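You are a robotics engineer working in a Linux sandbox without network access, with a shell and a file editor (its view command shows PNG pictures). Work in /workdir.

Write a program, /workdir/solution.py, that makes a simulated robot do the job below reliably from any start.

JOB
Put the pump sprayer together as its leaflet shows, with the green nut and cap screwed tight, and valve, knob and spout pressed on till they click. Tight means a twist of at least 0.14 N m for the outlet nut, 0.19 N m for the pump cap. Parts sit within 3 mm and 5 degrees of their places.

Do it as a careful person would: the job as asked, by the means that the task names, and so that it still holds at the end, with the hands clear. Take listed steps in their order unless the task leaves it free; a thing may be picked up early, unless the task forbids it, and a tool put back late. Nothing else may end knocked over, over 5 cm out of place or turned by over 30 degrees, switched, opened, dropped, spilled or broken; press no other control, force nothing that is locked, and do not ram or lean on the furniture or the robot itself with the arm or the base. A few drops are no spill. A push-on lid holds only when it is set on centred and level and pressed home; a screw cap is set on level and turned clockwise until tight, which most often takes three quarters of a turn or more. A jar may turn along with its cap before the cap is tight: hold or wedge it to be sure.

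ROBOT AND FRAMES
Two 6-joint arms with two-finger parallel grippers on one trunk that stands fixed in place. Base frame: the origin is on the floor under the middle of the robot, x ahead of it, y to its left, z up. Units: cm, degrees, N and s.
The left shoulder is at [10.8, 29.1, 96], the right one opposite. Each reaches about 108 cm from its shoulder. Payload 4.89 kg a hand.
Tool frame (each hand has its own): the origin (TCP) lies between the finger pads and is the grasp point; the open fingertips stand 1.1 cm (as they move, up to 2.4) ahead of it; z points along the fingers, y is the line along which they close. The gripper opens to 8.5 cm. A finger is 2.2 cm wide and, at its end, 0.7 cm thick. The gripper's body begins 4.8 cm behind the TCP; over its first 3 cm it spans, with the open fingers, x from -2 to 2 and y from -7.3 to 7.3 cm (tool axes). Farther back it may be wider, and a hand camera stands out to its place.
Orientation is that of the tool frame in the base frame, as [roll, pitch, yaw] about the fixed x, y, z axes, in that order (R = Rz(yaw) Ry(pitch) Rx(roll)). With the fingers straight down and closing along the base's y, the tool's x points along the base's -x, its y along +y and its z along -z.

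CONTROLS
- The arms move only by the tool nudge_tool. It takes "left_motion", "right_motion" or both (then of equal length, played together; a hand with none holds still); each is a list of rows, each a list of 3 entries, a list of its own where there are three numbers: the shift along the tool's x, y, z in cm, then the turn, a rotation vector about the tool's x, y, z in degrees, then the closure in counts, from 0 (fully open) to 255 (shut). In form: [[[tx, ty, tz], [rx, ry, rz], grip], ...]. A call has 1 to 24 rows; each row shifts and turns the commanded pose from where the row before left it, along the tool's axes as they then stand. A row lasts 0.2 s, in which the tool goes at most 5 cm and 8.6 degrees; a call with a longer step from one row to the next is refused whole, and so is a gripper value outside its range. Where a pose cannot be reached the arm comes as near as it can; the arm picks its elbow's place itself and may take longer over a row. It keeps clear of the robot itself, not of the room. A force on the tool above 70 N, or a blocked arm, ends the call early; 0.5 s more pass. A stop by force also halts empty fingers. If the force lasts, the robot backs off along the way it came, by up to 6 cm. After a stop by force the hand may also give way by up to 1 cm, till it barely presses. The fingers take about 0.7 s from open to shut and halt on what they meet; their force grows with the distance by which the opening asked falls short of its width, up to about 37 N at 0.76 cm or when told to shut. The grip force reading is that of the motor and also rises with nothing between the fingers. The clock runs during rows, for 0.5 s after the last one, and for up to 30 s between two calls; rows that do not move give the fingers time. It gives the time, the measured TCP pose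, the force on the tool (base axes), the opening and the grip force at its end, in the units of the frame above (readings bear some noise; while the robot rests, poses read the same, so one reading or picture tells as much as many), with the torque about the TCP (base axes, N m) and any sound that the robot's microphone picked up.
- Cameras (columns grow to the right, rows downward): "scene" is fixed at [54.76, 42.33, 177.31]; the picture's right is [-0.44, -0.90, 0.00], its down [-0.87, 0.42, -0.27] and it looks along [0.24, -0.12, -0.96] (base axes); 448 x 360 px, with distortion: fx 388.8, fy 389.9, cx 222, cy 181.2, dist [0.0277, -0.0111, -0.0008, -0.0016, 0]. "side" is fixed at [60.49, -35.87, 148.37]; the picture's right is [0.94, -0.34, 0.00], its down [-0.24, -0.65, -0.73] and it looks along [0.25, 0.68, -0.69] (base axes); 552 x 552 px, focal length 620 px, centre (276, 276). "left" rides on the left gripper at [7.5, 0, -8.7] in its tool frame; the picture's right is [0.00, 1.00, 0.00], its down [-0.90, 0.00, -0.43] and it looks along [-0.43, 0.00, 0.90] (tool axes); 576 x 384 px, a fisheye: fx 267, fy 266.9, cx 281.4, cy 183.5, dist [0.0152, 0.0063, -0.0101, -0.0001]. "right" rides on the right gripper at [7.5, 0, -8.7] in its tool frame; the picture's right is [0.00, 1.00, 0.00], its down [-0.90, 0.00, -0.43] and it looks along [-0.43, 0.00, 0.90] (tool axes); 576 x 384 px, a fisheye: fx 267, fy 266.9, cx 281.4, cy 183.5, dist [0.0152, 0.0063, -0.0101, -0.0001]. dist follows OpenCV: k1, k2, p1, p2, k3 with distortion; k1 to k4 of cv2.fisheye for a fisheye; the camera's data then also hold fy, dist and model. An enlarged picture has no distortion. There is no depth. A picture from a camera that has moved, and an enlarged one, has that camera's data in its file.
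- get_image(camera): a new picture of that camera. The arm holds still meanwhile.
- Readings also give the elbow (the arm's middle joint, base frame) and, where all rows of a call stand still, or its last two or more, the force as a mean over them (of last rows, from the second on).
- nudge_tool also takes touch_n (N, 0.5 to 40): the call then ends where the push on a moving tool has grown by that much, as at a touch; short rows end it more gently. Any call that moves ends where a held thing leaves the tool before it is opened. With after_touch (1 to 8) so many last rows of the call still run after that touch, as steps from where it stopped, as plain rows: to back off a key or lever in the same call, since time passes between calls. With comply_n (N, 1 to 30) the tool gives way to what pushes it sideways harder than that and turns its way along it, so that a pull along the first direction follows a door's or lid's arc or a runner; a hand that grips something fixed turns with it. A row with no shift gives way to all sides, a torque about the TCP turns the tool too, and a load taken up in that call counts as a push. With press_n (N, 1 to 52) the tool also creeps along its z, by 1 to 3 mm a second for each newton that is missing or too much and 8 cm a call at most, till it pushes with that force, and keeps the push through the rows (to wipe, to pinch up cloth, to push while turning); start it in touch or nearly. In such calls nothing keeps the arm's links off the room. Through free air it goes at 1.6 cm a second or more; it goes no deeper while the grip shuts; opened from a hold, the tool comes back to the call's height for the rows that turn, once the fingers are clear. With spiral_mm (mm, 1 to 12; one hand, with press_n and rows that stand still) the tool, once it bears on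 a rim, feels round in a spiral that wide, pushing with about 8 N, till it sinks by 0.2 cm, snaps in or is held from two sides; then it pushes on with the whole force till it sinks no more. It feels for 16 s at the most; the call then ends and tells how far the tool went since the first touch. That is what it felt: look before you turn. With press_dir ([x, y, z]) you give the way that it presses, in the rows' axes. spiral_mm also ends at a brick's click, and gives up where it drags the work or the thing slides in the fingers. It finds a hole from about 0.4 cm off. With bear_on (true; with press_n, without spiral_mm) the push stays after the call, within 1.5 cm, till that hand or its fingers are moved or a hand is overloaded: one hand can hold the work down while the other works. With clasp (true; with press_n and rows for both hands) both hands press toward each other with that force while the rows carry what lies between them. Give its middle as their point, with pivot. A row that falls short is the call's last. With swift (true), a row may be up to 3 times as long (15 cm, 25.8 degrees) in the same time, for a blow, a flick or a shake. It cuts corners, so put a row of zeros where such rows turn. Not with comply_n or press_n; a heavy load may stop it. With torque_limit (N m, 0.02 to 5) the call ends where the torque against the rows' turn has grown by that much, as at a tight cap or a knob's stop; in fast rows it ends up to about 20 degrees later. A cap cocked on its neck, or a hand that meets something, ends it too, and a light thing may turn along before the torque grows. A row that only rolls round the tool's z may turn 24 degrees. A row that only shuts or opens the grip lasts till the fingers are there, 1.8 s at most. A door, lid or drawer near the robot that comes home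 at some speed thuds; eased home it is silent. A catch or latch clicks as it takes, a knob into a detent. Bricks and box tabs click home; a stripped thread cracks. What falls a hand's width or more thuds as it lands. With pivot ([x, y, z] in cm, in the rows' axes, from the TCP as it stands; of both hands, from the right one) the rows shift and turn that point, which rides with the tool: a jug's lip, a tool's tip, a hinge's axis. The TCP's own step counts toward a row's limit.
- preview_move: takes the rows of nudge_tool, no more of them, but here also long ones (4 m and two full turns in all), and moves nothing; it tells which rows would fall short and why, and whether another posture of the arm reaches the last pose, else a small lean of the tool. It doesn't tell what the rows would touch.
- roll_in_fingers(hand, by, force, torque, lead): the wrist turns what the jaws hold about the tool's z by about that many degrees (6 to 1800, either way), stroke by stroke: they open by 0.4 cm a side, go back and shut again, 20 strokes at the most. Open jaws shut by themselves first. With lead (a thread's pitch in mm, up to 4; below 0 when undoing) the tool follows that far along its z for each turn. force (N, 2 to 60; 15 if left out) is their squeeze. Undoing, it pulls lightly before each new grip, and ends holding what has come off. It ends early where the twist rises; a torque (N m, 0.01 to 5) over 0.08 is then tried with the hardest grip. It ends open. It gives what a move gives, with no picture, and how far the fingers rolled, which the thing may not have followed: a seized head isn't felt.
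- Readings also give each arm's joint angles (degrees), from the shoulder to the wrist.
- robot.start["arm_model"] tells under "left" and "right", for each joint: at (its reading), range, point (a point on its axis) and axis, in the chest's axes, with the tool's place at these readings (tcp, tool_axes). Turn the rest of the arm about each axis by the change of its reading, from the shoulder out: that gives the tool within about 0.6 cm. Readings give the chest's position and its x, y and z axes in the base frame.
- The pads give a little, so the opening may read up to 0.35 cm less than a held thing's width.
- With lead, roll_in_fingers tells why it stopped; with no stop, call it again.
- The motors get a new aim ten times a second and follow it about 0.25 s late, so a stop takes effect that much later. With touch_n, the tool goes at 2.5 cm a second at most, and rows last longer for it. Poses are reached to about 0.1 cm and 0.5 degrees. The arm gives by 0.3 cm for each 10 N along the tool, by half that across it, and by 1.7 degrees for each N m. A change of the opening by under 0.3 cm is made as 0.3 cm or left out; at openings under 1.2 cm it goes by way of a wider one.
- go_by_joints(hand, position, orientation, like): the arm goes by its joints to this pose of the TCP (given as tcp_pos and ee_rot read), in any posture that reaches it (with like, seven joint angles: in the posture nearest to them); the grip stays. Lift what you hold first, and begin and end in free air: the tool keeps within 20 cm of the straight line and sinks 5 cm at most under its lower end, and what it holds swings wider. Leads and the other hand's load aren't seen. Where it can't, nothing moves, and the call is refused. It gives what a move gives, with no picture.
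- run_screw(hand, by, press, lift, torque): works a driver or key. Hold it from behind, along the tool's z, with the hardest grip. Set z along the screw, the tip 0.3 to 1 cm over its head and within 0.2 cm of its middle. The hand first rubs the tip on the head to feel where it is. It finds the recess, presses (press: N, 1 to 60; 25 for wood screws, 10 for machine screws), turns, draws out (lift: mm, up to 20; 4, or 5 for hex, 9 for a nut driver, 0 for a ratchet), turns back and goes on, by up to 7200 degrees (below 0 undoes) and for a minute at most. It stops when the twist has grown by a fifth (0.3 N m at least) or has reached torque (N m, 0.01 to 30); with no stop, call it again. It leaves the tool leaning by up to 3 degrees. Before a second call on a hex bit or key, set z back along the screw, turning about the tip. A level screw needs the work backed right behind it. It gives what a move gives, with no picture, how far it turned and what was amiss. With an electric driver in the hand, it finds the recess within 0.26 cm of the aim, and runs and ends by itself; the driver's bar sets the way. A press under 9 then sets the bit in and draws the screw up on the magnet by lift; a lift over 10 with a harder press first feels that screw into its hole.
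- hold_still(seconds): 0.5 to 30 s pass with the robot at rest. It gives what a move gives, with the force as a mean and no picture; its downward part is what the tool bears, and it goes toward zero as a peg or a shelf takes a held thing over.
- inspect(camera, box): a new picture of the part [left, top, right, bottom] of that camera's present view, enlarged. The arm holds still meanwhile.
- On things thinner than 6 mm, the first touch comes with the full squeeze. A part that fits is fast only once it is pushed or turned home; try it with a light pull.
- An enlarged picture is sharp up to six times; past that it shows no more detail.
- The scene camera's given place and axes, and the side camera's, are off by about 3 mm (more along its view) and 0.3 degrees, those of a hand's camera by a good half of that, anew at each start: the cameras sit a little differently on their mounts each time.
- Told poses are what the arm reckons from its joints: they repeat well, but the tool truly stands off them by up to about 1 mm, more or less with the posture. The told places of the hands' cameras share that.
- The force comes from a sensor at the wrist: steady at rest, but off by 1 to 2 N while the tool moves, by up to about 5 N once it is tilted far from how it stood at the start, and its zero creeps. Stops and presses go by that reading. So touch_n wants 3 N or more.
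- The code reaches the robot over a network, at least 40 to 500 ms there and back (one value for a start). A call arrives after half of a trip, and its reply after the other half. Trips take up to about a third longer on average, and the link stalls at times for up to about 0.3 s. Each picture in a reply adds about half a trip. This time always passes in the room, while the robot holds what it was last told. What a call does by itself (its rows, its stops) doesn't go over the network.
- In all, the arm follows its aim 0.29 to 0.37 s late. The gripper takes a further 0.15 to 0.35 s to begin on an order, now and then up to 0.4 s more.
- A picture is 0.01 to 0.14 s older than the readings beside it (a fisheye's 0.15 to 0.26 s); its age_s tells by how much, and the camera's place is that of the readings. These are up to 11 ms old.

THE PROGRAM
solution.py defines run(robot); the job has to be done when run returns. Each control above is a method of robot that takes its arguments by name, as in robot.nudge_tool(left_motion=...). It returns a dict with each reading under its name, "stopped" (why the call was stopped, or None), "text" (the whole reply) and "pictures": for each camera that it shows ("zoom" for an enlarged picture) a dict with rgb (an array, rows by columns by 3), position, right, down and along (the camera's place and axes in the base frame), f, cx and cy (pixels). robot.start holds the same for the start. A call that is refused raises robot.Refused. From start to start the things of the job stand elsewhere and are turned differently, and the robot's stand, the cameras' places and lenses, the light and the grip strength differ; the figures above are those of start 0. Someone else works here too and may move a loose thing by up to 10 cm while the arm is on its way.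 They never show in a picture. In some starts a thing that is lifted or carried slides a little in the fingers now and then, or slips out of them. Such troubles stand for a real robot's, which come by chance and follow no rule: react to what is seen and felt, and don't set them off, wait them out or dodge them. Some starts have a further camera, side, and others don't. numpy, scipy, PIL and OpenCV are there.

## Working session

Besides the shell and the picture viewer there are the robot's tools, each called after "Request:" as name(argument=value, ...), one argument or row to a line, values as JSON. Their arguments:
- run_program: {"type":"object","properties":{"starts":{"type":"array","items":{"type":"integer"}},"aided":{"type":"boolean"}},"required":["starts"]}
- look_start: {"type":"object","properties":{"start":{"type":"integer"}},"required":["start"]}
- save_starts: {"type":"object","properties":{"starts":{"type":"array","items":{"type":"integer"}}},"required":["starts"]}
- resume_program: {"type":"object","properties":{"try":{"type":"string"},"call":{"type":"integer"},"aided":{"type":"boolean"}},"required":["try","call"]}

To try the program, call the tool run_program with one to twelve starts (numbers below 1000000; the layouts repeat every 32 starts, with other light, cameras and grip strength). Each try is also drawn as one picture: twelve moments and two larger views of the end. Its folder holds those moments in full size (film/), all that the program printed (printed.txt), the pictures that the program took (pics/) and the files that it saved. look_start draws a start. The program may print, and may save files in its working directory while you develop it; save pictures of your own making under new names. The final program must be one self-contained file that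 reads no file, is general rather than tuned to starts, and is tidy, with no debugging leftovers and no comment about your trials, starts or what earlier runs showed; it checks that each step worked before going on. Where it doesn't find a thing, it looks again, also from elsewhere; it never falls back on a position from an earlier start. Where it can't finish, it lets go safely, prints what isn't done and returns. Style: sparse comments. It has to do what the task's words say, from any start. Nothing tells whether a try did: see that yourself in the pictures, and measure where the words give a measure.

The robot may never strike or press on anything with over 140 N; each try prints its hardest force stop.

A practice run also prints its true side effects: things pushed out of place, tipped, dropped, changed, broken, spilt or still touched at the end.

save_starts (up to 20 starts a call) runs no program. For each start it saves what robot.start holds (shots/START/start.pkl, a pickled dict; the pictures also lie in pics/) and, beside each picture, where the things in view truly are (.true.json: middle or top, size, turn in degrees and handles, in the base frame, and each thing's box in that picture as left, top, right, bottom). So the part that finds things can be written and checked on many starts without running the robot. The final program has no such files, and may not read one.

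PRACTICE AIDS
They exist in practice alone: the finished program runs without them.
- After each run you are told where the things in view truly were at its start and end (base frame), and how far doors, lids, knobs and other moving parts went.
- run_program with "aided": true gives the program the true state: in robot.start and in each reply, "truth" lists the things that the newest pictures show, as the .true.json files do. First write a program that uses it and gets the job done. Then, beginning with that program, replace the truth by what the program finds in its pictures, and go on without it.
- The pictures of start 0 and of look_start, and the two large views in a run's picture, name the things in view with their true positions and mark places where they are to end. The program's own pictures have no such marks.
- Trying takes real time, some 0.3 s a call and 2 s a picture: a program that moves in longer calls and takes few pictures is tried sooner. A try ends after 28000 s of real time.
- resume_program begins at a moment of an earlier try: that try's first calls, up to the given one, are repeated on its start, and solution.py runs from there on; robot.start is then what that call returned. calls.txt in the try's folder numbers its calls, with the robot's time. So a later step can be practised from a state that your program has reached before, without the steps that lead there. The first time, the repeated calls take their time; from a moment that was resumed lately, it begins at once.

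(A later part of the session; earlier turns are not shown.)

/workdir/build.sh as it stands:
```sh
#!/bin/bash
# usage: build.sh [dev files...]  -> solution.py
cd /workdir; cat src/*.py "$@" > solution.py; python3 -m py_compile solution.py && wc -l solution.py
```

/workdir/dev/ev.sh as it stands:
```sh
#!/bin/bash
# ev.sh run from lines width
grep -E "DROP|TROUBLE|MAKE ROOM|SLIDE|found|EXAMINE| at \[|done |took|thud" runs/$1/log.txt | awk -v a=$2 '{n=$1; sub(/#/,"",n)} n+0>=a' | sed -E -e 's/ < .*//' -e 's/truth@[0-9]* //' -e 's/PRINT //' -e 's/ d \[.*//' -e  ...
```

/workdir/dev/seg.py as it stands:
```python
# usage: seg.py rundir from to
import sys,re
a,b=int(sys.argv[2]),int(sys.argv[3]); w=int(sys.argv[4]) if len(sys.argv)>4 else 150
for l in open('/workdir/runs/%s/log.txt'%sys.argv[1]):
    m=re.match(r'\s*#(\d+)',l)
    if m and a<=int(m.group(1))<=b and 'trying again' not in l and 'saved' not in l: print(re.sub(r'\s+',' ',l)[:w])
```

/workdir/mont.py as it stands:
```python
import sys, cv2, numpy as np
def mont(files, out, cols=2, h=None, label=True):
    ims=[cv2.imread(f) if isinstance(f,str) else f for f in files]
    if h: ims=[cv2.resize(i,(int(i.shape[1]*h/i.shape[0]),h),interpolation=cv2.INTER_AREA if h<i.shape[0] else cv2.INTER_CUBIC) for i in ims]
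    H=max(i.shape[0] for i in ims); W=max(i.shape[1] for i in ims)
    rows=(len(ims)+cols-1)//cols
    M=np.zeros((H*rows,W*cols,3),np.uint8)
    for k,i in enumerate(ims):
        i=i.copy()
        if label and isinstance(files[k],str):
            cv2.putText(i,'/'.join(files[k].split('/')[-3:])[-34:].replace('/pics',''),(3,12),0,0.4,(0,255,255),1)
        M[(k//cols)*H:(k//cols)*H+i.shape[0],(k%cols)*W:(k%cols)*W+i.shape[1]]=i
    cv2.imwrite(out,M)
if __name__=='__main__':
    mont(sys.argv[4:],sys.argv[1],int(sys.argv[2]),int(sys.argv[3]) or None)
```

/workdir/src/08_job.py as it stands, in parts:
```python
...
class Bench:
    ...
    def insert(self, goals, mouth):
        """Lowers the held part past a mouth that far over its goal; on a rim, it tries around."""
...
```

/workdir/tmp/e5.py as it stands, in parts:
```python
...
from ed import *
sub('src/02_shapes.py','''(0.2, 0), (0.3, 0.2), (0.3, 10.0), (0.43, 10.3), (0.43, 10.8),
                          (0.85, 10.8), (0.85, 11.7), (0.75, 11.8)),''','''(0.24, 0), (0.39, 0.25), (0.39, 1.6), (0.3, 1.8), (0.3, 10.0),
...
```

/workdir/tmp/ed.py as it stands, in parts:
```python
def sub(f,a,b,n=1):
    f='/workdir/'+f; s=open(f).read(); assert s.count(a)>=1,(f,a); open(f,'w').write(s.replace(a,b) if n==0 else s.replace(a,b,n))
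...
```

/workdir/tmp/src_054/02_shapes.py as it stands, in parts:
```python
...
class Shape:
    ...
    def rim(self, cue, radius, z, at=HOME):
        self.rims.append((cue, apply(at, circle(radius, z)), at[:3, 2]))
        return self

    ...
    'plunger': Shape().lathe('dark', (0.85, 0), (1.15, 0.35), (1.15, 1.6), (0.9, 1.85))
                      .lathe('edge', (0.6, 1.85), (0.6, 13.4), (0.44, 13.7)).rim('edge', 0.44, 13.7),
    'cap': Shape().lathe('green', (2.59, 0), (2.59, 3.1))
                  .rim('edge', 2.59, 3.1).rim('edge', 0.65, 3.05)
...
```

Request:
run_program(
  starts=[224,236,239,240,243,245],
)

```text
start 224: the program ran to its end; ended at 1059 s after 585 calls; force stops 0; side effects: none; picture: runs/055_start224/film.png
truly, at the start (base frame, cm): sprayer tank middle [88.3, 36.9, 78.5], turned -37.0 degrees; suction tube middle [84.8, 54.0, 79.1], turned -95.0 degrees; sealing ring middle [90.1, 6.8, 72.4], turned -141.0 degrees; pump barrel middle [89.3, 59.3, 76.9], turned 7.0 degrees; pump plunger middle [91.2, 53.5, 80.0], turned -95.0 degrees; outlet nut middle [103.5, 4.9, 73.4], turned -76.0 degrees; safety valve middle [70.6, 39.6, 73.2], turned -138.0 degrees; pump cap middle [67.0, 5.2, 73.5], turned 177.0 degrees; pump knob middle [77.6, 12.4, 73.5], turned -14.0 degrees; spray spout middle [69.6, 56.9, 72.9], turned -61.0 degrees
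truly, at the end (base frame, cm): sprayer tank middle [88.2, 36.8, 78.5], turned -52.0 degrees; suction tube middle [83.5, 42.7, 79.1], turned 171.0 degrees; sealing ring middle [86.4, 39.3, 82.8], turned -179.0 degrees; pump barrel middle [86.4, 39.1, 80.9], turned -6.0 degrees; pump plunger middle [86.4, 39.1, 83.6], turned 143.0 degrees; outlet nut middle [83.6, 42.8, 84.7], turned 59.0 degrees; safety valve middle [82.8, 36.3, 84.4], turned -142.0 degrees; pump cap middle [86.4, 39.1, 84.9], turned -150.0 degrees; pump knob middle [86.4, 39.1, 90.6], turned 8.0 degrees; spray spout middle [82.7, 43.8, 87.4], turned -52.0 degrees
truly, parts that move: brown carton right top flap turns from 90 (shut) to 0 (open) degrees: -0 at the start, -0 to -0 on the way, -0 at the end
The tube is in place.
The nut is in place.
The valve is in place.
The ring is in place.
The barrel is in place.
The plunger is in place.
The cap is in place.
The knob is in place.
spout: the spout left the fingers; trying again
The spout is in place.

start 236: the program ran to its end; ended at 796 s after 514 calls; force stops 0; side effects: none; picture: runs/055_start236/film.png
truly, at the start (base frame, cm): sprayer tank middle [88.0, 34.8, 78.5], turned 81.0 degrees; suction tube middle [73.2, 51.0, 79.1], turned -62.0 degrees; sealing ring middle [81.8, 7.1, 72.4], turned -59.0 degrees; pump barrel middle [85.7, 20.0, 76.9], turned -36.0 degrees; pump plunger middle [78.9, 54.1, 80.0], turned -62.0 degrees; outlet nut middle [64.5, 21.0, 73.4], turned -169.0 degrees; safety valve middle [71.6, 5.9, 73.2], turned -18.0 degrees; pump cap middle [72.5, 16.1, 73.5], turned 81.0 degrees; pump knob middle [64.3, 44.2, 73.5], turned -3.0 degrees; spray spout middle [81.6, 6.6, 73.5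], turned 153.0 degrees
truly, at the end (base frame, cm): sprayer tank middle [89.5, 35.2, 78.5], turned 64.0 degrees; suction tube middle [86.3, 28.3, 79.1], turned -92.0 degrees; sealing ring middle [88.2, 32.5, 82.8], turned -52.0 degrees; pump barrel middle [88.2, 32.5, 80.9], turned -50.0 degrees; pump plunger middle [88.3, 32.5, 83.6], turned -86.0 degrees; outlet nut middle [86.2, 28.3, 84.7], turned 125.0 degrees; safety valve middle [92.4, 30.5, 84.4], turned 129.0 degrees; pump cap middle [88.2, 32.4, 84.8], turned 70.0 degrees; pump knob middle [88.3, 32.5, 90.6], turned -14.0 degrees; spray spout middle [85.7, 27.1, 87.4], turned 64.0 degrees
The tube is in place.
The nut is in place.
The valve is in place.
The ring is in place.
The barrel is in place.
The plunger is in place.
The cap is in place.
The knob is in place.
The spout is in place.

start 239: the program ran to its end; ended at 1006 s after 665 calls; force stops 0; side effects: none; picture: runs/055_start239/film.png
truly, at the start (base frame, cm): sprayer tank middle [73.9, 35.4, 78.5], turned 3.0 degrees; suction tube middle [62.4, 48.9, 79.1], turned -88.0 degrees; sealing ring middle [78.5, 18.9, 72.4], turned -157.0 degrees; pump barrel middle [74.8, 56.5, 76.9], turned 25.0 degrees; pump plunger middle [68.9, 49.1, 80.0], turned -88.0 degrees; outlet nut middle [87.4, 7.5, 73.4], turned 63.0 degrees; safety valve middle [59.2, 20.5, 73.2], turned 147.0 degrees; pump cap middle [62.2, 11.8, 73.5], turned -39.0 degrees; pump knob middle [76.5, 8.0, 73.5], turned -155.0 degrees; spray spout middle [75.7, 22.1, 72.7], turned 40.0 degrees; parts block middle [68.7, 49.1, 75.7], turned -88.0 degrees; spout rest middle [67.2, 24.3, 73.2], turned -90.0 degrees
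truly, at the end (base frame, cm): sprayer tank middle [73.8, 35.0, 78.5], turned -9.0 degrees; suction tube middle [66.3, 36.2, 79.1], turned -131.0 degrees; sealing ring middle [70.9, 35.6, 82.8], turned -153.0 degrees; pump barrel middle [70.8, 35.5, 80.9], turned -17.0 degrees; pump plunger middle [70.8, 35.4, 83.6], turned -113.0 degrees; outlet nut middle [66.3, 36.2, 84.7], turned 95.0 degrees; safety valve middle [70.1, 30.9, 84.4], turned -131.0 degrees; pump cap middle [70.8, 35.5, 84.8], turned -34.0 degrees; pump knob middle [70.8, 35.4, 90.6], turned -138.0 degrees; spray spout middle [65.0, 36.4, 87.4], turned -9.0 degrees
The tube is in place.
The nut is in place.
The valve is in place.
The ring is in place.
The barrel is in place.
The plunger is in place.
The cap is in place.
knob: the knob does not go in; trying again
The knob is in place.
The spout is in place.

start 240: the program ran to its end; ended at 910 s after 518 calls; force stops 0; side effects: none; picture: runs/055_start240/film.png
truly, at the start (base frame, cm): sprayer tank middle [83.8, 30.5, 78.5], turned -24.0 degrees; suction tube middle [74.9, 48.4, 79.1], turned -88.0 degrees; sealing ring middle [91.3, 12.2, 72.4], turned 105.0 degrees; pump barrel middle [65.3, 43.7, 76.9], turned -75.0 degrees; pump plunger middle [81.4, 48.7, 80.0], turned -88.0 degrees; outlet nut middle [71.7, 1.1, 73.4], turned 117.0 degrees; safety valve middle [89.1, -2.8, 73.2], turned -175.0 degrees; pump cap middle [62.9, 8.8, 73.5], turned 102.0 degrees; pump knob middle [65.3, 30.8, 73.5], turned 64.0 degrees; spray spout middle [82.9, 6.6, 72.9], turned 115.0 degrees
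truly, at the end (base frame, cm): sprayer tank middle [83.2, 29.8, 78.5], turned -38.0 degrees; suction tube middle [77.2, 34.5, 79.1], turned -163.0 degrees; sealing ring middle [80.9, 31.7, 82.8], turned 63.0 degrees; pump barrel middle [80.9, 31.7, 80.9], turned -125.0 degrees; pump plunger middle [80.9, 31.7, 83.7], turned -120.0 degrees; outlet nut middle [77.3, 34.5, 84.7], turned 75.0 degrees; safety valve middle [78.0, 28.0, 84.4], turned 76.0 degrees; pump cap middle [80.9, 31.6, 84.8], turned 61.0 degrees; pump knob middle [80.9, 31.7, 90.6], turned 65.0 degrees; spray spout middle [76.2, 35.3, 87.4], turned -39.0 degrees
truly, parts that move: brown carton right top flap turns from 90 (shut) to 0 (open) degrees: -0 at the start, -0 to -0 on the way, -0 at the end
The tube is in place.
The nut is in place.
The valve is in place.
The ring is in place.
The barrel is in place.
The plunger is in place.
The cap is in place.
The knob is in place.
The spout is in place.

start 243: the program ran to its end; ended at 836 s after 463 calls; force stops 0; side effects: none; picture: runs/055_start243/film.png
truly, at the start (base frame, cm): sprayer tank middle [73.9, -39.7, 78.5], turned -69.0 degrees; suction tube middle [78.2, -19.6, 79.1], turned -137.0 degrees; sealing ring middle [55.0, -58.6, 72.4], turned -88.0 degrees; pump barrel middle [88.6, -18.3, 76.9], turned -60.0 degrees; pump plunger middle [82.6, -24.4, 80.0], turned -137.0 degrees; outlet nut middle [45.5, -39.5, 73.4], turned -138.0 degrees; safety valve middle [55.0, -27.1, 73.2], turned -104.0 degrees; pump cap middle [68.4, -55.6, 73.5], turned -95.0 degrees; pump knob middle [61.6, -64.3, 73.5], turned 136.0 degrees; spray spout middle [43.8, -55.4, 72.9], turned 134.0 degrees; spout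 rest middle [57.6, -37.4, 73.2], turned -135.0 degrees
truly, at the end (base frame, cm): sprayer tank middle [74.6, -39.5, 78.5], turned -71.0 degrees; suction tube middle [72.1, -32.2, 79.1], turned -154.0 degrees; sealing ring middle [73.5, -36.5, 82.8], turned -41.0 degrees; pump barrel middle [73.6, -36.7, 80.9], turned -42.0 degrees; pump plunger middle [73.6, -36.6, 83.6], turned -156.0 degrees; outlet nut middle [72.2, -32.2, 84.7], turned -51.0 degrees; safety valve middle [69.3, -38.1, 84.4], turned 56.0 degrees; pump cap middle [73.6, -36.6, 84.9], turned -71.0 degrees; pump knob middle [73.6, -36.6, 90.6], turned 165.0 degrees; spray spout middle [71.7, -31.0, 87.4], turned -71.0 degrees
tube: the tube left the fingers; trying again
The tube is in place.
The nut is in place.
The valve is in place.
The ring is in place.
The barrel is in place.
The plunger is in place.
The cap is in place.
The knob is in place.
The spout is in place.

start 245: the program ran to its end; ended at 896 s after 496 calls; force stops 0; side effects: none; picture: runs/055_start245/film.png
truly, at the start (base frame, cm): sprayer tank middle [63.6, 34.4, 78.5], turned -17.0 degrees; suction tube middle [56.3, 52.2, 79.1], turned -87.0 degrees; sealing ring middle [69.7, 20.7, 72.4], turned 175.0 degrees; pump barrel middle [50.5, 57.1, 76.9], turned -63.0 degrees; pump plunger middle [62.8, 52.6, 80.0], turned -87.0 degrees; outlet nut middle [59.1, 5.7, 73.4], turned 26.0 degrees; safety valve middle [67.1, 12.2, 73.2], turned 125.0 degrees; pump cap middle [71.1, 5.3, 73.5], turned 164.0 degrees; pump knob middle [81.9, 24.9, 73.5], turned -64.0 degrees; spray spout middle [79.7, 7.0, 72.9], turned 90.0 degrees; parts block middle [62.5, 52.6, 75.7], turned -87.0 degrees
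truly, at the end (base frame, cm): sprayer tank middle [63.5, 35.1, 78.5], turned -17.0 degrees; suction tube middle [56.3, 37.4, 79.1], turned -146.0 degrees; sealing ring middle [60.5, 36.1, 82.8], turned -175.0 degrees; pump barrel middle [60.6, 36.1, 80.9], turned -141.0 degrees; pump plunger middle [60.6, 36.1, 83.7], turned -106.0 degrees; outlet nut middle [56.3, 37.4, 84.7], turned 105.0 degrees; safety valve middle [59.3, 31.7, 84.4], turned -81.0 degrees; pump cap middle [60.6, 36.0, 84.9], turned 167.0 degrees; pump knob middle [60.6, 36.1, 90.6], turned -51.0 degrees; spray spout middle [55.0, 37.8, 87.4], turned -17.0 degrees
The tube is in place.
The nut is in place.
The valve is in place.
The ring is in place.
The barrel is in place.
The plunger is in place.
The cap is in place.
The knob is in place.
The spout is in place.
```

```bash
cd /workdir && python3 - <<'EOF'
import sys; sys.path.insert(0,'tmp')
from ed import *
sub('src/02_shapes.py','''(0.6, 13.4), (0.44, 13.7)).rim('edge', 0.44, 13.7),''','''(0.6, 13.4), (0.44, 13.7))
                      .rim('edge', 0.44, 13.7),''')
EOF
ls runs/055_start239/pics | grep png | tail -32 | tr '\n' ' '; ls runs/055_start239
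```

```text
408_zoom.png 422_zoom.png 437_zoom.png 452_zoom.png 466_zoom.png 481_zoom.png 492_zoom.png 507_zoom.png 511_zoom.png 518_zoom.png 521_zoom.png 532_zoom.png 542_zoom.png 556_zoom.png 567_zoom.png 576_zoom.png 586_zoom.png 597_zoom.png 606_zoom.png 613_zoom.png 620_zoom.png 633_zoom.png 637_zoom.png 640_zoom.png 647_zoom.png 662_zoom.png 669_zoom.png 678_zoom.png 687_zoom.png 698_zoom.png 706_zoom.png 712_zoom.png calls.txt
film
film.png
pics
printed.txt
solution.py
```

```bash
cd /workdir/runs/055_start239/pics && python3 ../../../mont.py /workdir/tmp/m.png 4 330 518_zoom.png 521_zoom.png 532_zoom.png 542_zoom.png 556_zoom.png 606_zoom.png 613_zoom.png 620_zoom.png 633_zoom.png 637_zoom.png 640_zoom.png 647_zoom.png
```

```text
(no output)
```

View /workdir/tmp/m.png

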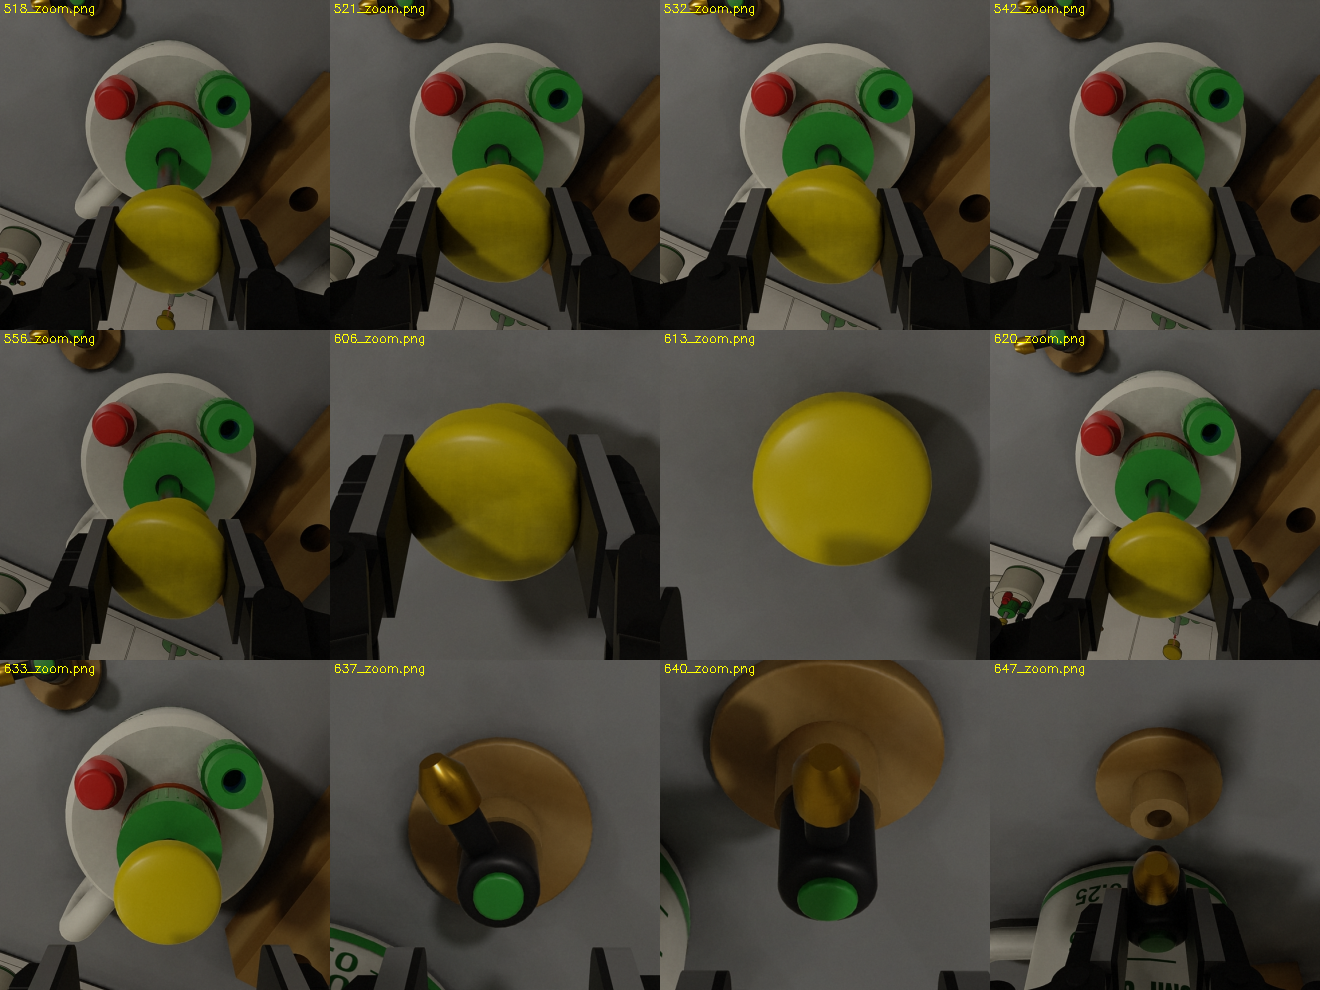

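```bash
cd /workdir && cat tmp/dropcfg.py dev/drop.py; echo "DROPSEED=5; NDROP=4" > tmp/dropcfg.py; ./build.sh dev/hooks.py dev/e0.py tmp/dropcfg.py dev/drop.py
```

```text
DROPSEED=4; NDROP=4; DROPS=()

# ======== dev: induced drops
import random
_travel=Hand.travel; DROPPED=set(); RND=[None]
def travel(s,goal):
    if RND[0] is None:
        RND[0]=random.Random(int(s.scene.poses['block'][0,3]*10)//3+DROPSEED); s.dropset=set(RND[0].sample(PARTS,NDROP)) if NDROP else set(DROPS); _print('DROPS',sorted(s.dropset))
    r=RND[0]
    if s.held in s.dropset and s.held not in DROPPED and distance(s.arm.aim,goal)>4 and r.random()<(0.5 if s.held in('nut','valve','spout') else 1):
        follow=s.arm.follow
        def cut(path,**k):
            del s.arm.follow
            follow(path[:max(1,round(len(path)*r.uniform(0.1,1.0)))])
            DROPPED.add(s.held); print('DROP',s.held,s.foot.round(0))
            s.arm.set_gap(s.width+0.8); s.arm.set_gap(0)
            return 'the held thing left the tool'
        s.arm.follow=cut
    try: _travel(s,goal)
    finally: s.arm.__dict__.pop('follow',None)
Hand.travel=travel
2461 solution.py
```

Request:
run_program(
  starts=[129,131,134,135,137,141,146,148],
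  aided=true,
)

```text
start 129: the program ran to its end; ended at 1052 s after 639 calls; force stops 0; side effects: none; picture: runs/056_start129/film.png
truly, at the start (base frame, cm): sprayer tank middle [81.9, 31.2, 78.5], turned -176.0 degrees; suction tube middle [72.3, 44.9, 79.1], turned -64.0 degrees; sealing ring middle [61.2, 9.1, 72.4], turned 44.0 degrees; pump barrel middle [78.8, 53.6, 76.9], turned -47.0 degrees; pump plunger middle [78.2, 47.7, 80.0], turned -64.0 degrees; outlet nut middle [79.4, -2.3, 73.4], turned -157.0 degrees; safety valve middle [57.7, 35.9, 73.2], turned 19.0 degrees; pump cap middle [83.7, 19.4, 73.5], turned 163.0 degrees; pump knob middle [59.6, 18.4, 73.5], turned -111.0 degrees; spray spout middle [66.6, -1.2, 72.9], turned -151.0 degrees; spout rest middle [67.2, 19.3, 73.2], turned -90.0 degrees
truly, at the end (base frame, cm): sprayer tank middle [81.4, 33.0, 78.5], turned 159.0 degrees; suction tube middle [88.5, 30.4, 79.1], turned -124.0 degrees; sealing ring middle [84.1, 32.0, 82.8], turned 43.0 degrees; pump barrel middle [84.2, 31.9, 80.9], turned -99.0 degrees; pump plunger middle [84.2, 32.0, 83.6], turned -95.0 degrees; outlet nut middle [88.5, 30.3, 84.7], turned 150.0 degrees; safety valve middle [85.8, 36.2, 84.4], turned -126.0 degrees; pump cap middle [84.2, 31.9, 84.9], turned 152.0 degrees; pump knob middle [84.2, 32.0, 90.6], turned -103.0 degrees; spray spout middle [89.8, 29.8, 87.4], turned 159.0 degrees
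DROPS ['cap', 'knob', 'spout', 'valve']
real cpu 136

start 131: the program ran to its end; ended at 1168 s after 720 calls; force stops 0; side effects: none; picture: runs/056_start131/film.png
truly, at the start (base frame, cm): sprayer tank middle [80.7, 30.5, 78.5], turned -35.0 degrees; suction tube middle [79.8, 46.2, 79.1], turned -83.0 degrees; sealing ring middle [64.8, 29.3, 72.4], turned -8.0 degrees; pump barrel middle [62.6, 37.8, 76.9], turned 131.0 degrees; pump plunger middle [86.3, 47.0, 80.0], turned -83.0 degrees; outlet nut middle [83.4, 9.5, 73.4], turned -68.0 degrees; safety valve middle [85.2, 0.4, 73.2], turned -161.0 degrees; pump cap middle [66.1, 4.9, 73.5], turned -134.0 degrees; pump knob middle [65.5, -3.3, 73.5], turned 126.0 degrees; spray spout middle [74.7, 5.7, 72.9], turned -67.0 degrees; spout rest middle [72.2, 19.3, 73.2], turned -90.0 degrees
truly, at the end (base frame, cm): sprayer tank middle [80.9, 30.7, 78.5], turned -46.0 degrees; suction tube middle [75.6, 36.2, 79.1], turned -153.0 degrees; sealing ring middle [78.8, 32.9, 82.8], turned 133.0 degrees; pump barrel middle [78.8, 32.9, 80.9], turned 124.0 degrees; pump plunger middle [78.8, 32.9, 83.6], turned 76.0 degrees; outlet nut middle [75.6, 36.2, 84.7], turned 178.0 degrees; safety valve middle [75.5, 29.7, 84.4], turned -139.0 degrees; pump cap middle [78.8, 32.9, 84.9], turned 179.0 degrees; pump knob middle [78.8, 32.9, 90.6], turned 154.0 degrees; spray spout middle [74.7, 37.1, 87.4], turned -46.0 degrees
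DROPS ['barrel', 'plunger', 'ring', 'spout']
real cpu 151

start 134: the program ran to its end; ended at 2096 s after 969 calls; force stops 0; side effects: none; picture: runs/056_start134/film.png
truly, at the start (base frame, cm): sprayer tank middle [75.7, 30.5, 78.5], turned -35.0 degrees; suction tube middle [74.2, 49.8, 79.1], turned -108.0 degrees; sealing ring middle [58.6, 31.2, 72.4], turned 93.0 degrees; pump barrel middle [59.6, 26.0, 76.9], turned 23.0 degrees; pump plunger middle [80.4, 47.8, 80.0], turned -108.0 degrees; outlet nut middle [70.8, -2.6, 73.4], turned -116.0 degrees; safety valve middle [85.7, 4.7, 73.2], turned 4.0 degrees; pump cap middle [64.3, 9.7, 73.5], turned 20.0 degrees; pump knob middle [89.9, 13.2, 73.5], turned 77.0 degrees; spray spout middle [60.0, 36.0, 72.9], turned 67.0 degrees; spout rest middle [67.2, 19.3, 73.2], turned -90.0 degrees
truly, at the end (base frame, cm): sprayer tank middle [69.0, 31.0, 78.5], turned -87.0 degrees; suction tube middle [68.6, 38.6, 79.1], turned 113.0 degrees; sealing ring middle [68.7, 34.0, 82.8], turned 32.0 degrees; pump barrel middle [68.8, 34.0, 80.9], turned -95.0 degrees; pump plunger middle [68.9, 34.0, 83.6], turned -159.0 degrees; outlet nut middle [68.6, 38.6, 84.7], turned -122.0 degrees; safety valve middle [64.2, 33.8, 84.4], turned 126.0 degrees; pump cap middle [68.8, 34.0, 84.9], turned -56.0 degrees; pump knob middle [68.9, 34.0, 90.6], turned 93.0 degrees; spray spout middle [68.6, 39.9, 87.4], turned -88.0 degrees
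truly, parts that move: brown carton right top flap turns from 90 (shut) to 0 (open) degrees: -0 at the start, -0 to -0 on the way, -0 at the end
DROPS ['knob', 'plunger', 'spout', 'tube']
real cpu 454

start 135: the program ran to its end; ended at 2119 s after 1109 calls; force stops 0; side effects: ps cover on the floor; picture: runs/056_start135/film.png
truly, at the start (base frame, cm): sprayer tank middle [82.5, 33.4, 78.5], turned -2.0 degrees; suction tube middle [69.2, 47.4, 79.1], turned -94.0 degrees; sealing ring middle [94.8, 4.4, 72.4], turned 3.0 degrees; pump barrel middle [93.1, 51.0, 76.9], turned 144.0 degrees; pump plunger middle [75.6, 46.9, 80.0], turned -94.0 degrees; outlet nut middle [68.1, 32.3, 73.4], turned 51.0 degrees; safety valve middle [64.2, 12.3, 73.2], turned -89.0 degrees; pump cap middle [76.7, -3.1, 73.5], turned -101.0 degrees; pump knob middle [89.2, 11.8, 73.5], turned -116.0 degrees; spray spout middle [72.2, 3.9, 72.9], turned 9.0 degrees; parts block middle [75.4, 46.9, 75.7], turned -94.0 degrees; spout rest middle [72.2, 19.3, 73.2], turned -90.0 degrees
truly, at the end (base frame, cm): sprayer tank middle [87.2, 33.4, 78.5], turned 4.0 degrees; suction tube middle [79.6, 32.8, 79.1], turned 124.0 degrees; sealing ring middle [84.3, 33.1, 82.8], turned 5.0 degrees; pump barrel middle [84.3, 33.3, 80.9], turned 103.0 degrees; pump plunger middle [84.3, 33.4, 83.6], turned -74.0 degrees; outlet nut middle [79.6, 32.8, 84.7], turned 112.0 degrees; safety valve middle [84.6, 28.6, 84.4], turned 157.0 degrees; pump cap middle [112.9, -46.2, 2.6], turned -29.0 degrees; pump knob middle [66.3, 11.5, 73.5], turned -118.0 degrees; spray spout middle [72.2, 3.9, 72.9], turned 9.0 degrees
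DROPS ['cap', 'plunger', 'tube', 'valve']
#1104 Not mounted: cap, knob, spout. The reason: the cap is not to be found.
real cpu 613

start 137: the program ran to its end; ended at 1210 s after 692 calls; force stops 0; side effects: none; picture: runs/056_start137/film.png
truly, at the start (base frame, cm): sprayer tank middle [80.4, 34.0, 78.5], turned -41.0 degrees; suction tube middle [63.0, 51.3, 79.1], turned -73.0 degrees; sealing ring middle [88.7, 4.7, 72.4], turned -7.0 degrees; pump barrel middle [87.5, 54.3, 76.9], turned -110.0 degrees; pump plunger middle [69.2, 53.3, 80.0], turned -73.0 degrees; outlet nut middle [66.6, 16.1, 73.4], turned 39.0 degrees; safety valve middle [59.6, 26.7, 73.2], turned -89.0 degrees; pump cap middle [72.6, 5.3, 73.5], turned 100.0 degrees; pump knob middle [78.6, 17.6, 73.5], turned 165.0 degrees; spray spout middle [56.7, 35.0, 72.9], turned -61.0 degrees; parts block middle [69.0, 53.2, 75.7], turned -73.0 degrees; spout rest middle [67.2, 24.3, 73.2], turned -90.0 degrees
truly, at the end (base frame, cm): sprayer tank middle [79.9, 33.9, 78.5], turned -57.0 degrees; suction tube middle [75.6, 40.2, 79.1], turned -64.0 degrees; sealing ring middle [78.2, 36.4, 82.8], turned -16.0 degrees; pump barrel middle [78.2, 36.4, 80.9], turned -117.0 degrees; pump plunger middle [78.2, 36.5, 83.6], turned -111.0 degrees; outlet nut middle [75.7, 40.2, 84.7], turned 57.0 degrees; safety valve middle [74.4, 33.8, 84.4], turned 132.0 degrees; pump cap middle [78.2, 36.4, 84.9], turned 36.0 degrees; pump knob middle [78.2, 36.5, 90.6], turned -107.0 degrees; spray spout middle [74.9, 41.3, 87.4], turned -56.0 degrees
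DROPS ['cap', 'knob', 'ring', 'valve']
real cpu 154

start 141: the program ran to its end; ended at 1061 s after 646 calls; force stops 0; side effects: none; picture: runs/056_start141/film.png
truly, at the start (base frame, cm): sprayer tank middle [84.5, 27.1, 78.5], turned -94.0 degrees; suction tube middle [71.8, 50.3, 79.1], turned -92.0 degrees; sealing ring middle [67.1, 8.8, 72.4], turned -175.0 degrees; pump barrel middle [70.6, 55.6, 76.9], turned -111.0 degrees; pump plunger middle [78.3, 50.0, 80.0], turned -92.0 degrees; outlet nut middle [91.1, 11.3, 73.4], turned -84.0 degrees; safety valve middle [94.0, 2.6, 73.2], turned -148.0 degrees; pump cap middle [62.7, 37.6, 73.5], turned -96.0 degrees; pump knob middle [78.0, 10.3, 73.5], turned 109.0 degrees; spray spout middle [63.1, 23.9, 72.9], turned 24.0 degrees; parts block middle [78.1, 50.0, 75.7], turned -92.0 degrees; spout rest middle [72.2, 24.3, 73.2], turned -90.0 degrees
truly, at the end (base frame, cm): sprayer tank middle [84.5, 26.9, 78.5], turned -102.0 degrees; suction tube middle [86.0, 34.3, 79.1], turned -108.0 degrees; sealing ring middle [85.2, 29.8, 82.8], turned 4.0 degrees; pump barrel middle [85.2, 29.8, 80.9], turned -156.0 degrees; pump plunger middle [85.2, 29.8, 83.6], turned -110.0 degrees; outlet nut middle [86.1, 34.3, 84.7], turned -9.0 degrees; safety valve middle [80.6, 30.8, 84.4], turned -51.0 degrees; pump cap middle [85.1, 29.8, 84.9], turned -123.0 degrees; pump knob middle [85.2, 29.8, 90.6], turned 127.0 degrees; spray spout middle [86.3, 35.6, 87.4], turned -100.0 degrees
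truly, parts that move: brown carton right top flap turns from 90 (shut) to 0 (open) degrees: -0 at the start, -0 to -0 on the way, -0 at the end
DROPS ['nut', 'plunger', 'ring', 'spout']
real cpu 89

start 146: the program ran to its end; ended at 3118 s after 1482 calls; force stops 0; side effects: none; picture: runs/056_start146/film.png
truly, at the start (base frame, cm): sprayer tank middle [82.4, 30.2, 78.5], turned -15.0 degrees; suction tube middle [72.9, 45.3, 79.1], turned -87.0 degrees; sealing ring middle [80.1, 0.7, 72.4], turned -44.0 degrees; pump barrel middle [83.8, 53.8, 76.9], turned 77.0 degrees; pump plunger middle [79.4, 45.6, 80.0], turned -87.0 degrees; outlet nut middle [65.5, 1.5, 73.4], turned -19.0 degrees; safety valve middle [66.4, 10.3, 73.2], turned -47.0 degrees; pump cap middle [74.8, 10.2, 73.5], turned -90.0 degrees; pump knob middle [87.7, 11.6, 73.5], turned 180.0 degrees; spray spout middle [63.0, 22.9, 72.9], turned -75.0 degrees; spout rest middle [72.2, 19.3, 73.2], turned -90.0 degrees; parts block middle [79.1, 45.6, 75.7], turned -87.0 degrees
truly, at the end (base frame, cm): sprayer tank middle [82.4, 30.2, 78.5], turned -15.0 degrees; suction tube middle [75.1, 32.2, 79.1], turned 46.0 degrees; sealing ring middle [79.5, 31.2, 82.8], turned -69.0 degrees; pump barrel middle [79.5, 31.1, 80.9], turned -84.0 degrees; pump plunger middle [79.6, 31.1, 83.6], turned -117.0 degrees; outlet nut middle [75.1, 32.2, 84.7], turned 95.0 degrees; safety valve middle [78.3, 26.6, 84.4], turned -120.0 degrees; pump cap middle [79.5, 31.0, 84.9], turned -95.0 degrees; pump knob middle [78.6, 5.9, 73.5], turned -174.0 degrees; spray spout middle [63.0, 22.9, 72.9], turned -75.0 degrees; spout rest middle [72.2, 19.3, 73.2], turned -90.0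 degrees; sprayer leaflet middle [108.6, 33.0, 85.3], turned -90.0 degrees; parts block middle [79.1, 48.2, 75.7], turned -101.0 degrees; blue tape gun middle [111.6, -23.2, 74.9], turned -170.0 degrees
DROPS ['barrel', 'knob', 'spout', 'tube']
#1482 Not mounted: DEV LIMIT
real cpu 387

start 148: the program ran to its end; ended at 2254 s after 1549 calls; force stops 0; side effects: none; picture: runs/056_start148/film.png
truly, at the start (base frame, cm): sprayer tank middle [82.9, 15.1, 78.5], turned -88.0 degrees; suction tube middle [65.2, 43.7, 79.1], turned -92.0 degrees; sealing ring middle [68.2, 7.6, 72.4], turned -88.0 degrees; pump barrel middle [85.3, 43.6, 76.9], turned 41.0 degrees; pump plunger middle [71.7, 43.5, 80.0], turned -92.0 degrees; outlet nut middle [79.4, 1.6, 73.4], turned 153.0 degrees; safety valve middle [61.8, 17.5, 73.2], turned 10.0 degrees; pump cap middle [90.1, 33.2, 73.5], turned 95.0 degrees; pump knob middle [67.1, 52.5, 73.5], turned -21.0 degrees; spray spout middle [61.1, 27.0, 72.9], turned 124.0 degrees; parts block middle [71.4, 43.5, 75.7], turned -92.0 degrees; spout rest middle [67.2, 24.3, 73.2], turned -90.0 degrees
truly, at the end (base frame, cm): sprayer tank middle [83.5, 15.0, 78.5], turned -85.0 degrees; suction tube middle [82.8, 22.5, 79.1], turned -110.0 degrees; sealing ring middle [83.2, 17.9, 82.8], turned -74.0 degrees; pump barrel middle [83.3, 17.9, 80.9], turned 138.0 degrees; pump plunger middle [83.2, 17.9, 83.6], turned -115.0 degrees; outlet nut middle [82.8, 22.5, 84.7], turned 139.0 degrees; safety valve middle [78.6, 17.5, 84.4], turned -153.0 degrees; pump cap middle [70.5, 10.4, 73.5], turned -175.0 degrees; pump knob middle [67.1, 52.5, 73.5], turned -21.0 degrees; spray spout middle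 [61.1, 27.0, 72.9], turned 124.0 degrees
DROPS ['barrel', 'cap', 'knob', 'spout']
#1541 Not mounted: cap, knob, spout. The reason: the cap does not go in.
real cpu 104
```

```bash
cd /workdir; echo == 148; dev/ev.sh 056_start148 230 22 130; grep -E "lowered|lower from" runs/056_start148/log.txt | tail -22 | cut -c1-140 | head -8; echo == 146; dev/ev.sh 056_start146 0 70 110 | grep -v " EX " | cut -c1-90
```

```text
== 148
#230 done ring
#238 took barrel 4.06 4.08
#239 DROP barrel [84. 31. 78.]
 #240 t403 thud 
#242 TROUBLE the barrel left the fingers
v0256_42_barrel EX 0.72 #256 at [80.22 34.37 73.79] tilt 87 [80.2, 34.4, 73.8] tilt 87 yaw 47.0
v0265_45_barrel EX 0.69 #265 at [80.23 34.37 73.77] tilt 86 [80.2, 34.4, 73.8] tilt 87 yaw 47.0
#271 took barrel 3.04 3.04
#286 took barrel 4.06 4.08
#299 done barrel
#307 took plunger 1.21 1.2
#320 done plunger
#328 took cap 5.11 5.18
#329 DROP cap [88. 29. 81.]
 #330 t566 thud 
#332 TROUBLE the cap left the fingers
v0346_63_cap EX 0.70 #346 at [87.25 26.37 74.6 ] tilt 90 [87.2, 26.5, 74.6] tilt 90 yaw 157.0
v0355_66_cap EX 0.71 #355 at [87.27 26.36 74.61] tilt 90 [87.2, 26.5, 74.6] tilt 90 yaw 157.0
#361 took cap 5.07 5.18
#376 took cap 5.07 5.18
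#505 TROUBLE the cap does not go in
#520 took cap 5.03 5.18
#1456 t2124 lower from [-0.13  0.18 18.87] truth@1456 [83.4, 18.1, 92.4] tilt 180 yaw -170.0
#1457 t2128 lowered to [-0.15  0.24 13.95] [-0.5  0.9  1.5]
#1465 t2137 lower from [-0.04  0.03 14.31] truth@1465 [83.2, 18.0, 87.8] tilt 180 yaw -170.0
#1466 t2139 lowered to [-0.05  0.02 13.94] [0.  0.6 0.8]
#1476 t2151 lower from [-0.02 -0.22 18.9 ] truth@1476 [83.0, 17.9, 92.4] tilt 180 yaw -170.0
#1477 t2154 lowered to [-0.01 -0.24 13.92] [-0.7  0.5  1.1]
#1483 t2161 lower from [ 0.02  0.01 14.23] truth@1483 [83.2, 17.9, 87.8] tilt 180 yaw -170.0
#1484 t2162 lowered to [ 0.05 -0.04 13.91] [-0.4  0.6  1.3]
== 146
#33 took tube 1.68 1.7
#34 DROP tube [75. 34. 86.]
 #35 t70 thud 
#37 TROUBLE the tube left the fingers
#52 TROUBLE the tube is not seen in its place
#78 took tube 1.68 1.7
#93 took tube 1.68 1.7
#111 done tube
#129 took nut 2.88 2.9
#144 took nut 2.48 2.46
#226 done nut
#235 took valve 2.48 2.5
#250 took valve 2.48 2.5
#266 done valve
#274 took ring 0.85 0.9
#287 done ring
#295 took barrel 4.0 4.08
#296 DROP barrel [64. 36. 89.]
 #297 t559 thud 
#299 TROUBLE the barrel left the fingers
#323 MAKE ROOM barrel False
#329 took barrel 3.08 4.6031221964370514
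#347 took barrel 3.91 4.08
#362 done barrel
#373 took plunger 1.2 1.2
#386 done plunger
#394 took cap 4.99 5.18
#517 done cap
#525 took knob 4.16 4.18
#526 DROP knob [81. 28. 94.]
 #527 t1005 thud, thud 
#529 TROUBLE the knob left the fingers
#544 TROUBLE the knob is not seen in its place
#565 MAKE ROOM knob False
#570 took knob 4.21 4.169580340033885
#595 MAKE ROOM knob False
#601 took knob 4.12 4.174910428545118
#626 MAKE ROOM knob False
#632 took knob 4.21 4.168068451887979
#657 MAKE ROOM knob False
#663 took knob 4.21 4.168256294386485
#688 MAKE ROOM knob False
#694 took knob 4.21 4.169327413672549
#718 MAKE ROOM knob False
#724 took knob 4.21 4.1680414367443595
#728 TROUBLE the knob cannot be taken the right way
#752 MAKE ROOM knob False
#758 took knob 4.21 4.174845199208624
#783 MAKE ROOM knob False
```

```bash
cd /workdir && python3 dev/seg.py 056_start146 556 602 150 | head -40; python3 dev/seg.py 056_start148 346 380 150 | head -24; ls runs/056_start148/v03[4-8]*cap.jpg | tr '\n' ' '
```

```text
#565 t1080 EXAMINE 3s v0565_12_knob 0.69 d [ 0.03 -0.01 -0.01] r [-179.7 0.2 -0.2] 
#565 t1080 at [96.93 23.44 73.51] tilt 180 truth@565 [96.9, 23.5, 73.5] tilt 180 yaw 179.0 
#565 t1080 plan knob 11.61 any CLAMP tilt 5 roll -3 cpu 2.5 
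#565 t1080 plan knob 11.61 any CLAMP tilt 5 roll -3 cpu 2.3 
#565 t1080 PRINT MAKE ROOM knob False cpu 2 
#566 t1092 take knob [96.93 23.44 73.51] tilt 180 truth@566 [96.9, 23.5, 73.5] tilt 180 yaw 179.0 
#570 t1100 took knob 4.21 4.169580340033885 39.3 [-0.1 0.3 -0.8] 
#570 t1100 carry knob 7 z 78 83 79 
#571 t1102 lower from [ 9.52 -14.28 6.94] truth@571 [84.9, 14.7, 77.4] tilt 180 yaw 179.0 
 #572 t1105 nudge_tool: row 11 (left hand): touch 
#572 t1105 lowered to [ 9.53 -14.26 3.01] [ 1. -0.1 1.4] 
#574 t1109 PRINT FIND knob 
#576 t1110 SEARCH 0.6s v0576_15_knob 0.75 d [0. 0. 0.] r [0. 0. 0.] 
#586 t1131 EXAMINE 1s v0586_16_knob 0.72 d [-0.04 0. 0.02] r [-179.9 1. -0. ] 
#586 t1131 at [84.89 14.71 73.52] tilt 180 truth@586 [84.9, 14.7, 73.5] tilt 180 yaw 179.0 
#586 t1131 found [84.89 14.71 73.52] [ 0. 0. -1.] truth@586 [84.9, 14.7, 73.5] tilt 180 yaw 179.0 cpu 2.2 
#586 t1131 PRINT STUDY knob 
#595 t1151 EXAMINE 1s v0595_19_knob 0.77 d [ 0. 0.01 -0.01] r [-179.9 2.6 -0.1] 
#595 t1151 at [84.9 14.72 73.51] tilt 180 truth@595 [84.9, 14.7, 73.5] tilt 180 yaw 179.0 
#595 t1151 plan knob 10.43 any CLAMP tilt 5 roll 0 cpu 2.6 
#595 t1151 plan knob 10.43 any CLAMP tilt 5 roll 0 cpu 2.4 
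#595 t1151 PRINT MAKE ROOM knob False cpu 2 
#597 t1162 take knob [84.9 14.72 73.51] tilt 180 truth@597 [84.9, 14.7, 73.5] tilt 180 yaw 179.0 
#601 t1170 took knob 4.12 4.174910428545118 39.6 [ 0.7 0.4 -1. ] 
#602 t1172 lower from [ 5.64 -24.43 6.93] truth@602 [78.5, 5.9, 77.5] tilt 179 yaw 180.0 
#346 t592 EXAMINE 1s v0346_63_cap 0.70 d [-0.02 -0.01 0.01] r [-51.5 78.8 51.6] 
#346 t592 at [87.25 26.37 74.6 ] tilt 90 truth@346 [87.2, 26.5, 74.6] tilt 90 yaw 157.0 
#346 t592 found [87.25 26.37 74.6 ] [0.4 0.92 0. ] truth@346 [87.2, 26.5, 74.6] tilt 90 yaw 157.0 cpu 1.6 
#346 t592 PRINT STUDY cap 
#355 t610 EXAMINE 1s v0355_66_cap 0.71 d [ 0.02 -0.01 0.01] r [-51.3 78.8 51.5] 
#355 t610 at [87.27 26.36 74.61] tilt 90 truth@355 [87.2, 26.5, 74.6] tilt 90 yaw 157.0 
#355 t610 plan cap 4.07 up tilt 35 roll -54 cpu 0.6 
#357 t619 take cap [87.27 26.36 74.61] tilt 90 truth@357 [87.2, 26.5, 74.6] tilt 90 yaw 157.0 
#361 t626 took cap 5.07 5.18 34.4 [-0.3 0. -1.2] 
#361 t626 carry cap 24 z 78 96 77 HIGH 18 
#364 t633 fit v0364_69_cap 0.89 d [-0.08 -0.02 0.09] r [-0.2 0.5 0.2] 
#365 t635 lower from [ 11.24 -23.03 2.39] truth@365 [61.3, 4.6, 75.9] tilt 180 yaw 149.0 
 #366 t637 nudge_tool: row 7 (left hand): touch 
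#366 t637 lowered to [ 11.33 -22.97 0.05] [-1.9 0.6 0.4] 
#368 t640 plan cap 1.79 mount tilt 0 roll -33 cpu 0.1 
#372 t646 fit v0372_70_cap 0.83 d [-0.05 -0.02 0.02] r [-0.1 -0.1 -0. ] 
#372 t646 take cap [61.3 4.51 73.57] tilt 0 truth@366 [61.3, 4.6, 73.6] tilt 180 yaw 149.0 
#376 t653 took cap 5.07 5.18 35.1 [-0.4 0.5 -0.7] 
#376 t653 carry cap 13 z 79 99 96 
#379 t658 fit v0379_71_cap 0.72 d [ 0.04 -0.06 0.01] r [ 0. 0.2 -0. ] 
#379 t658 fit v0379_72_tank 0.78 d [-0.01 -0. -0. ] r [-0. 0. -0.] 
runs/056_start148/v0346_63_cap.jpg runs/056_start148/v0346_64_cap.jpg runs/056_start148/v0346_65_cap.jpg runs/056_start148/v0355_66_cap.jpg runs/056_start148/v0355_67_cap.jpg runs/056_start148/v0355_68_cap.jpg runs/056_start148/v0364_69_cap.jpg runs/056_start148/v0372_70_cap.jpg runs/056_start148/v0379_71_cap.jpg 
```

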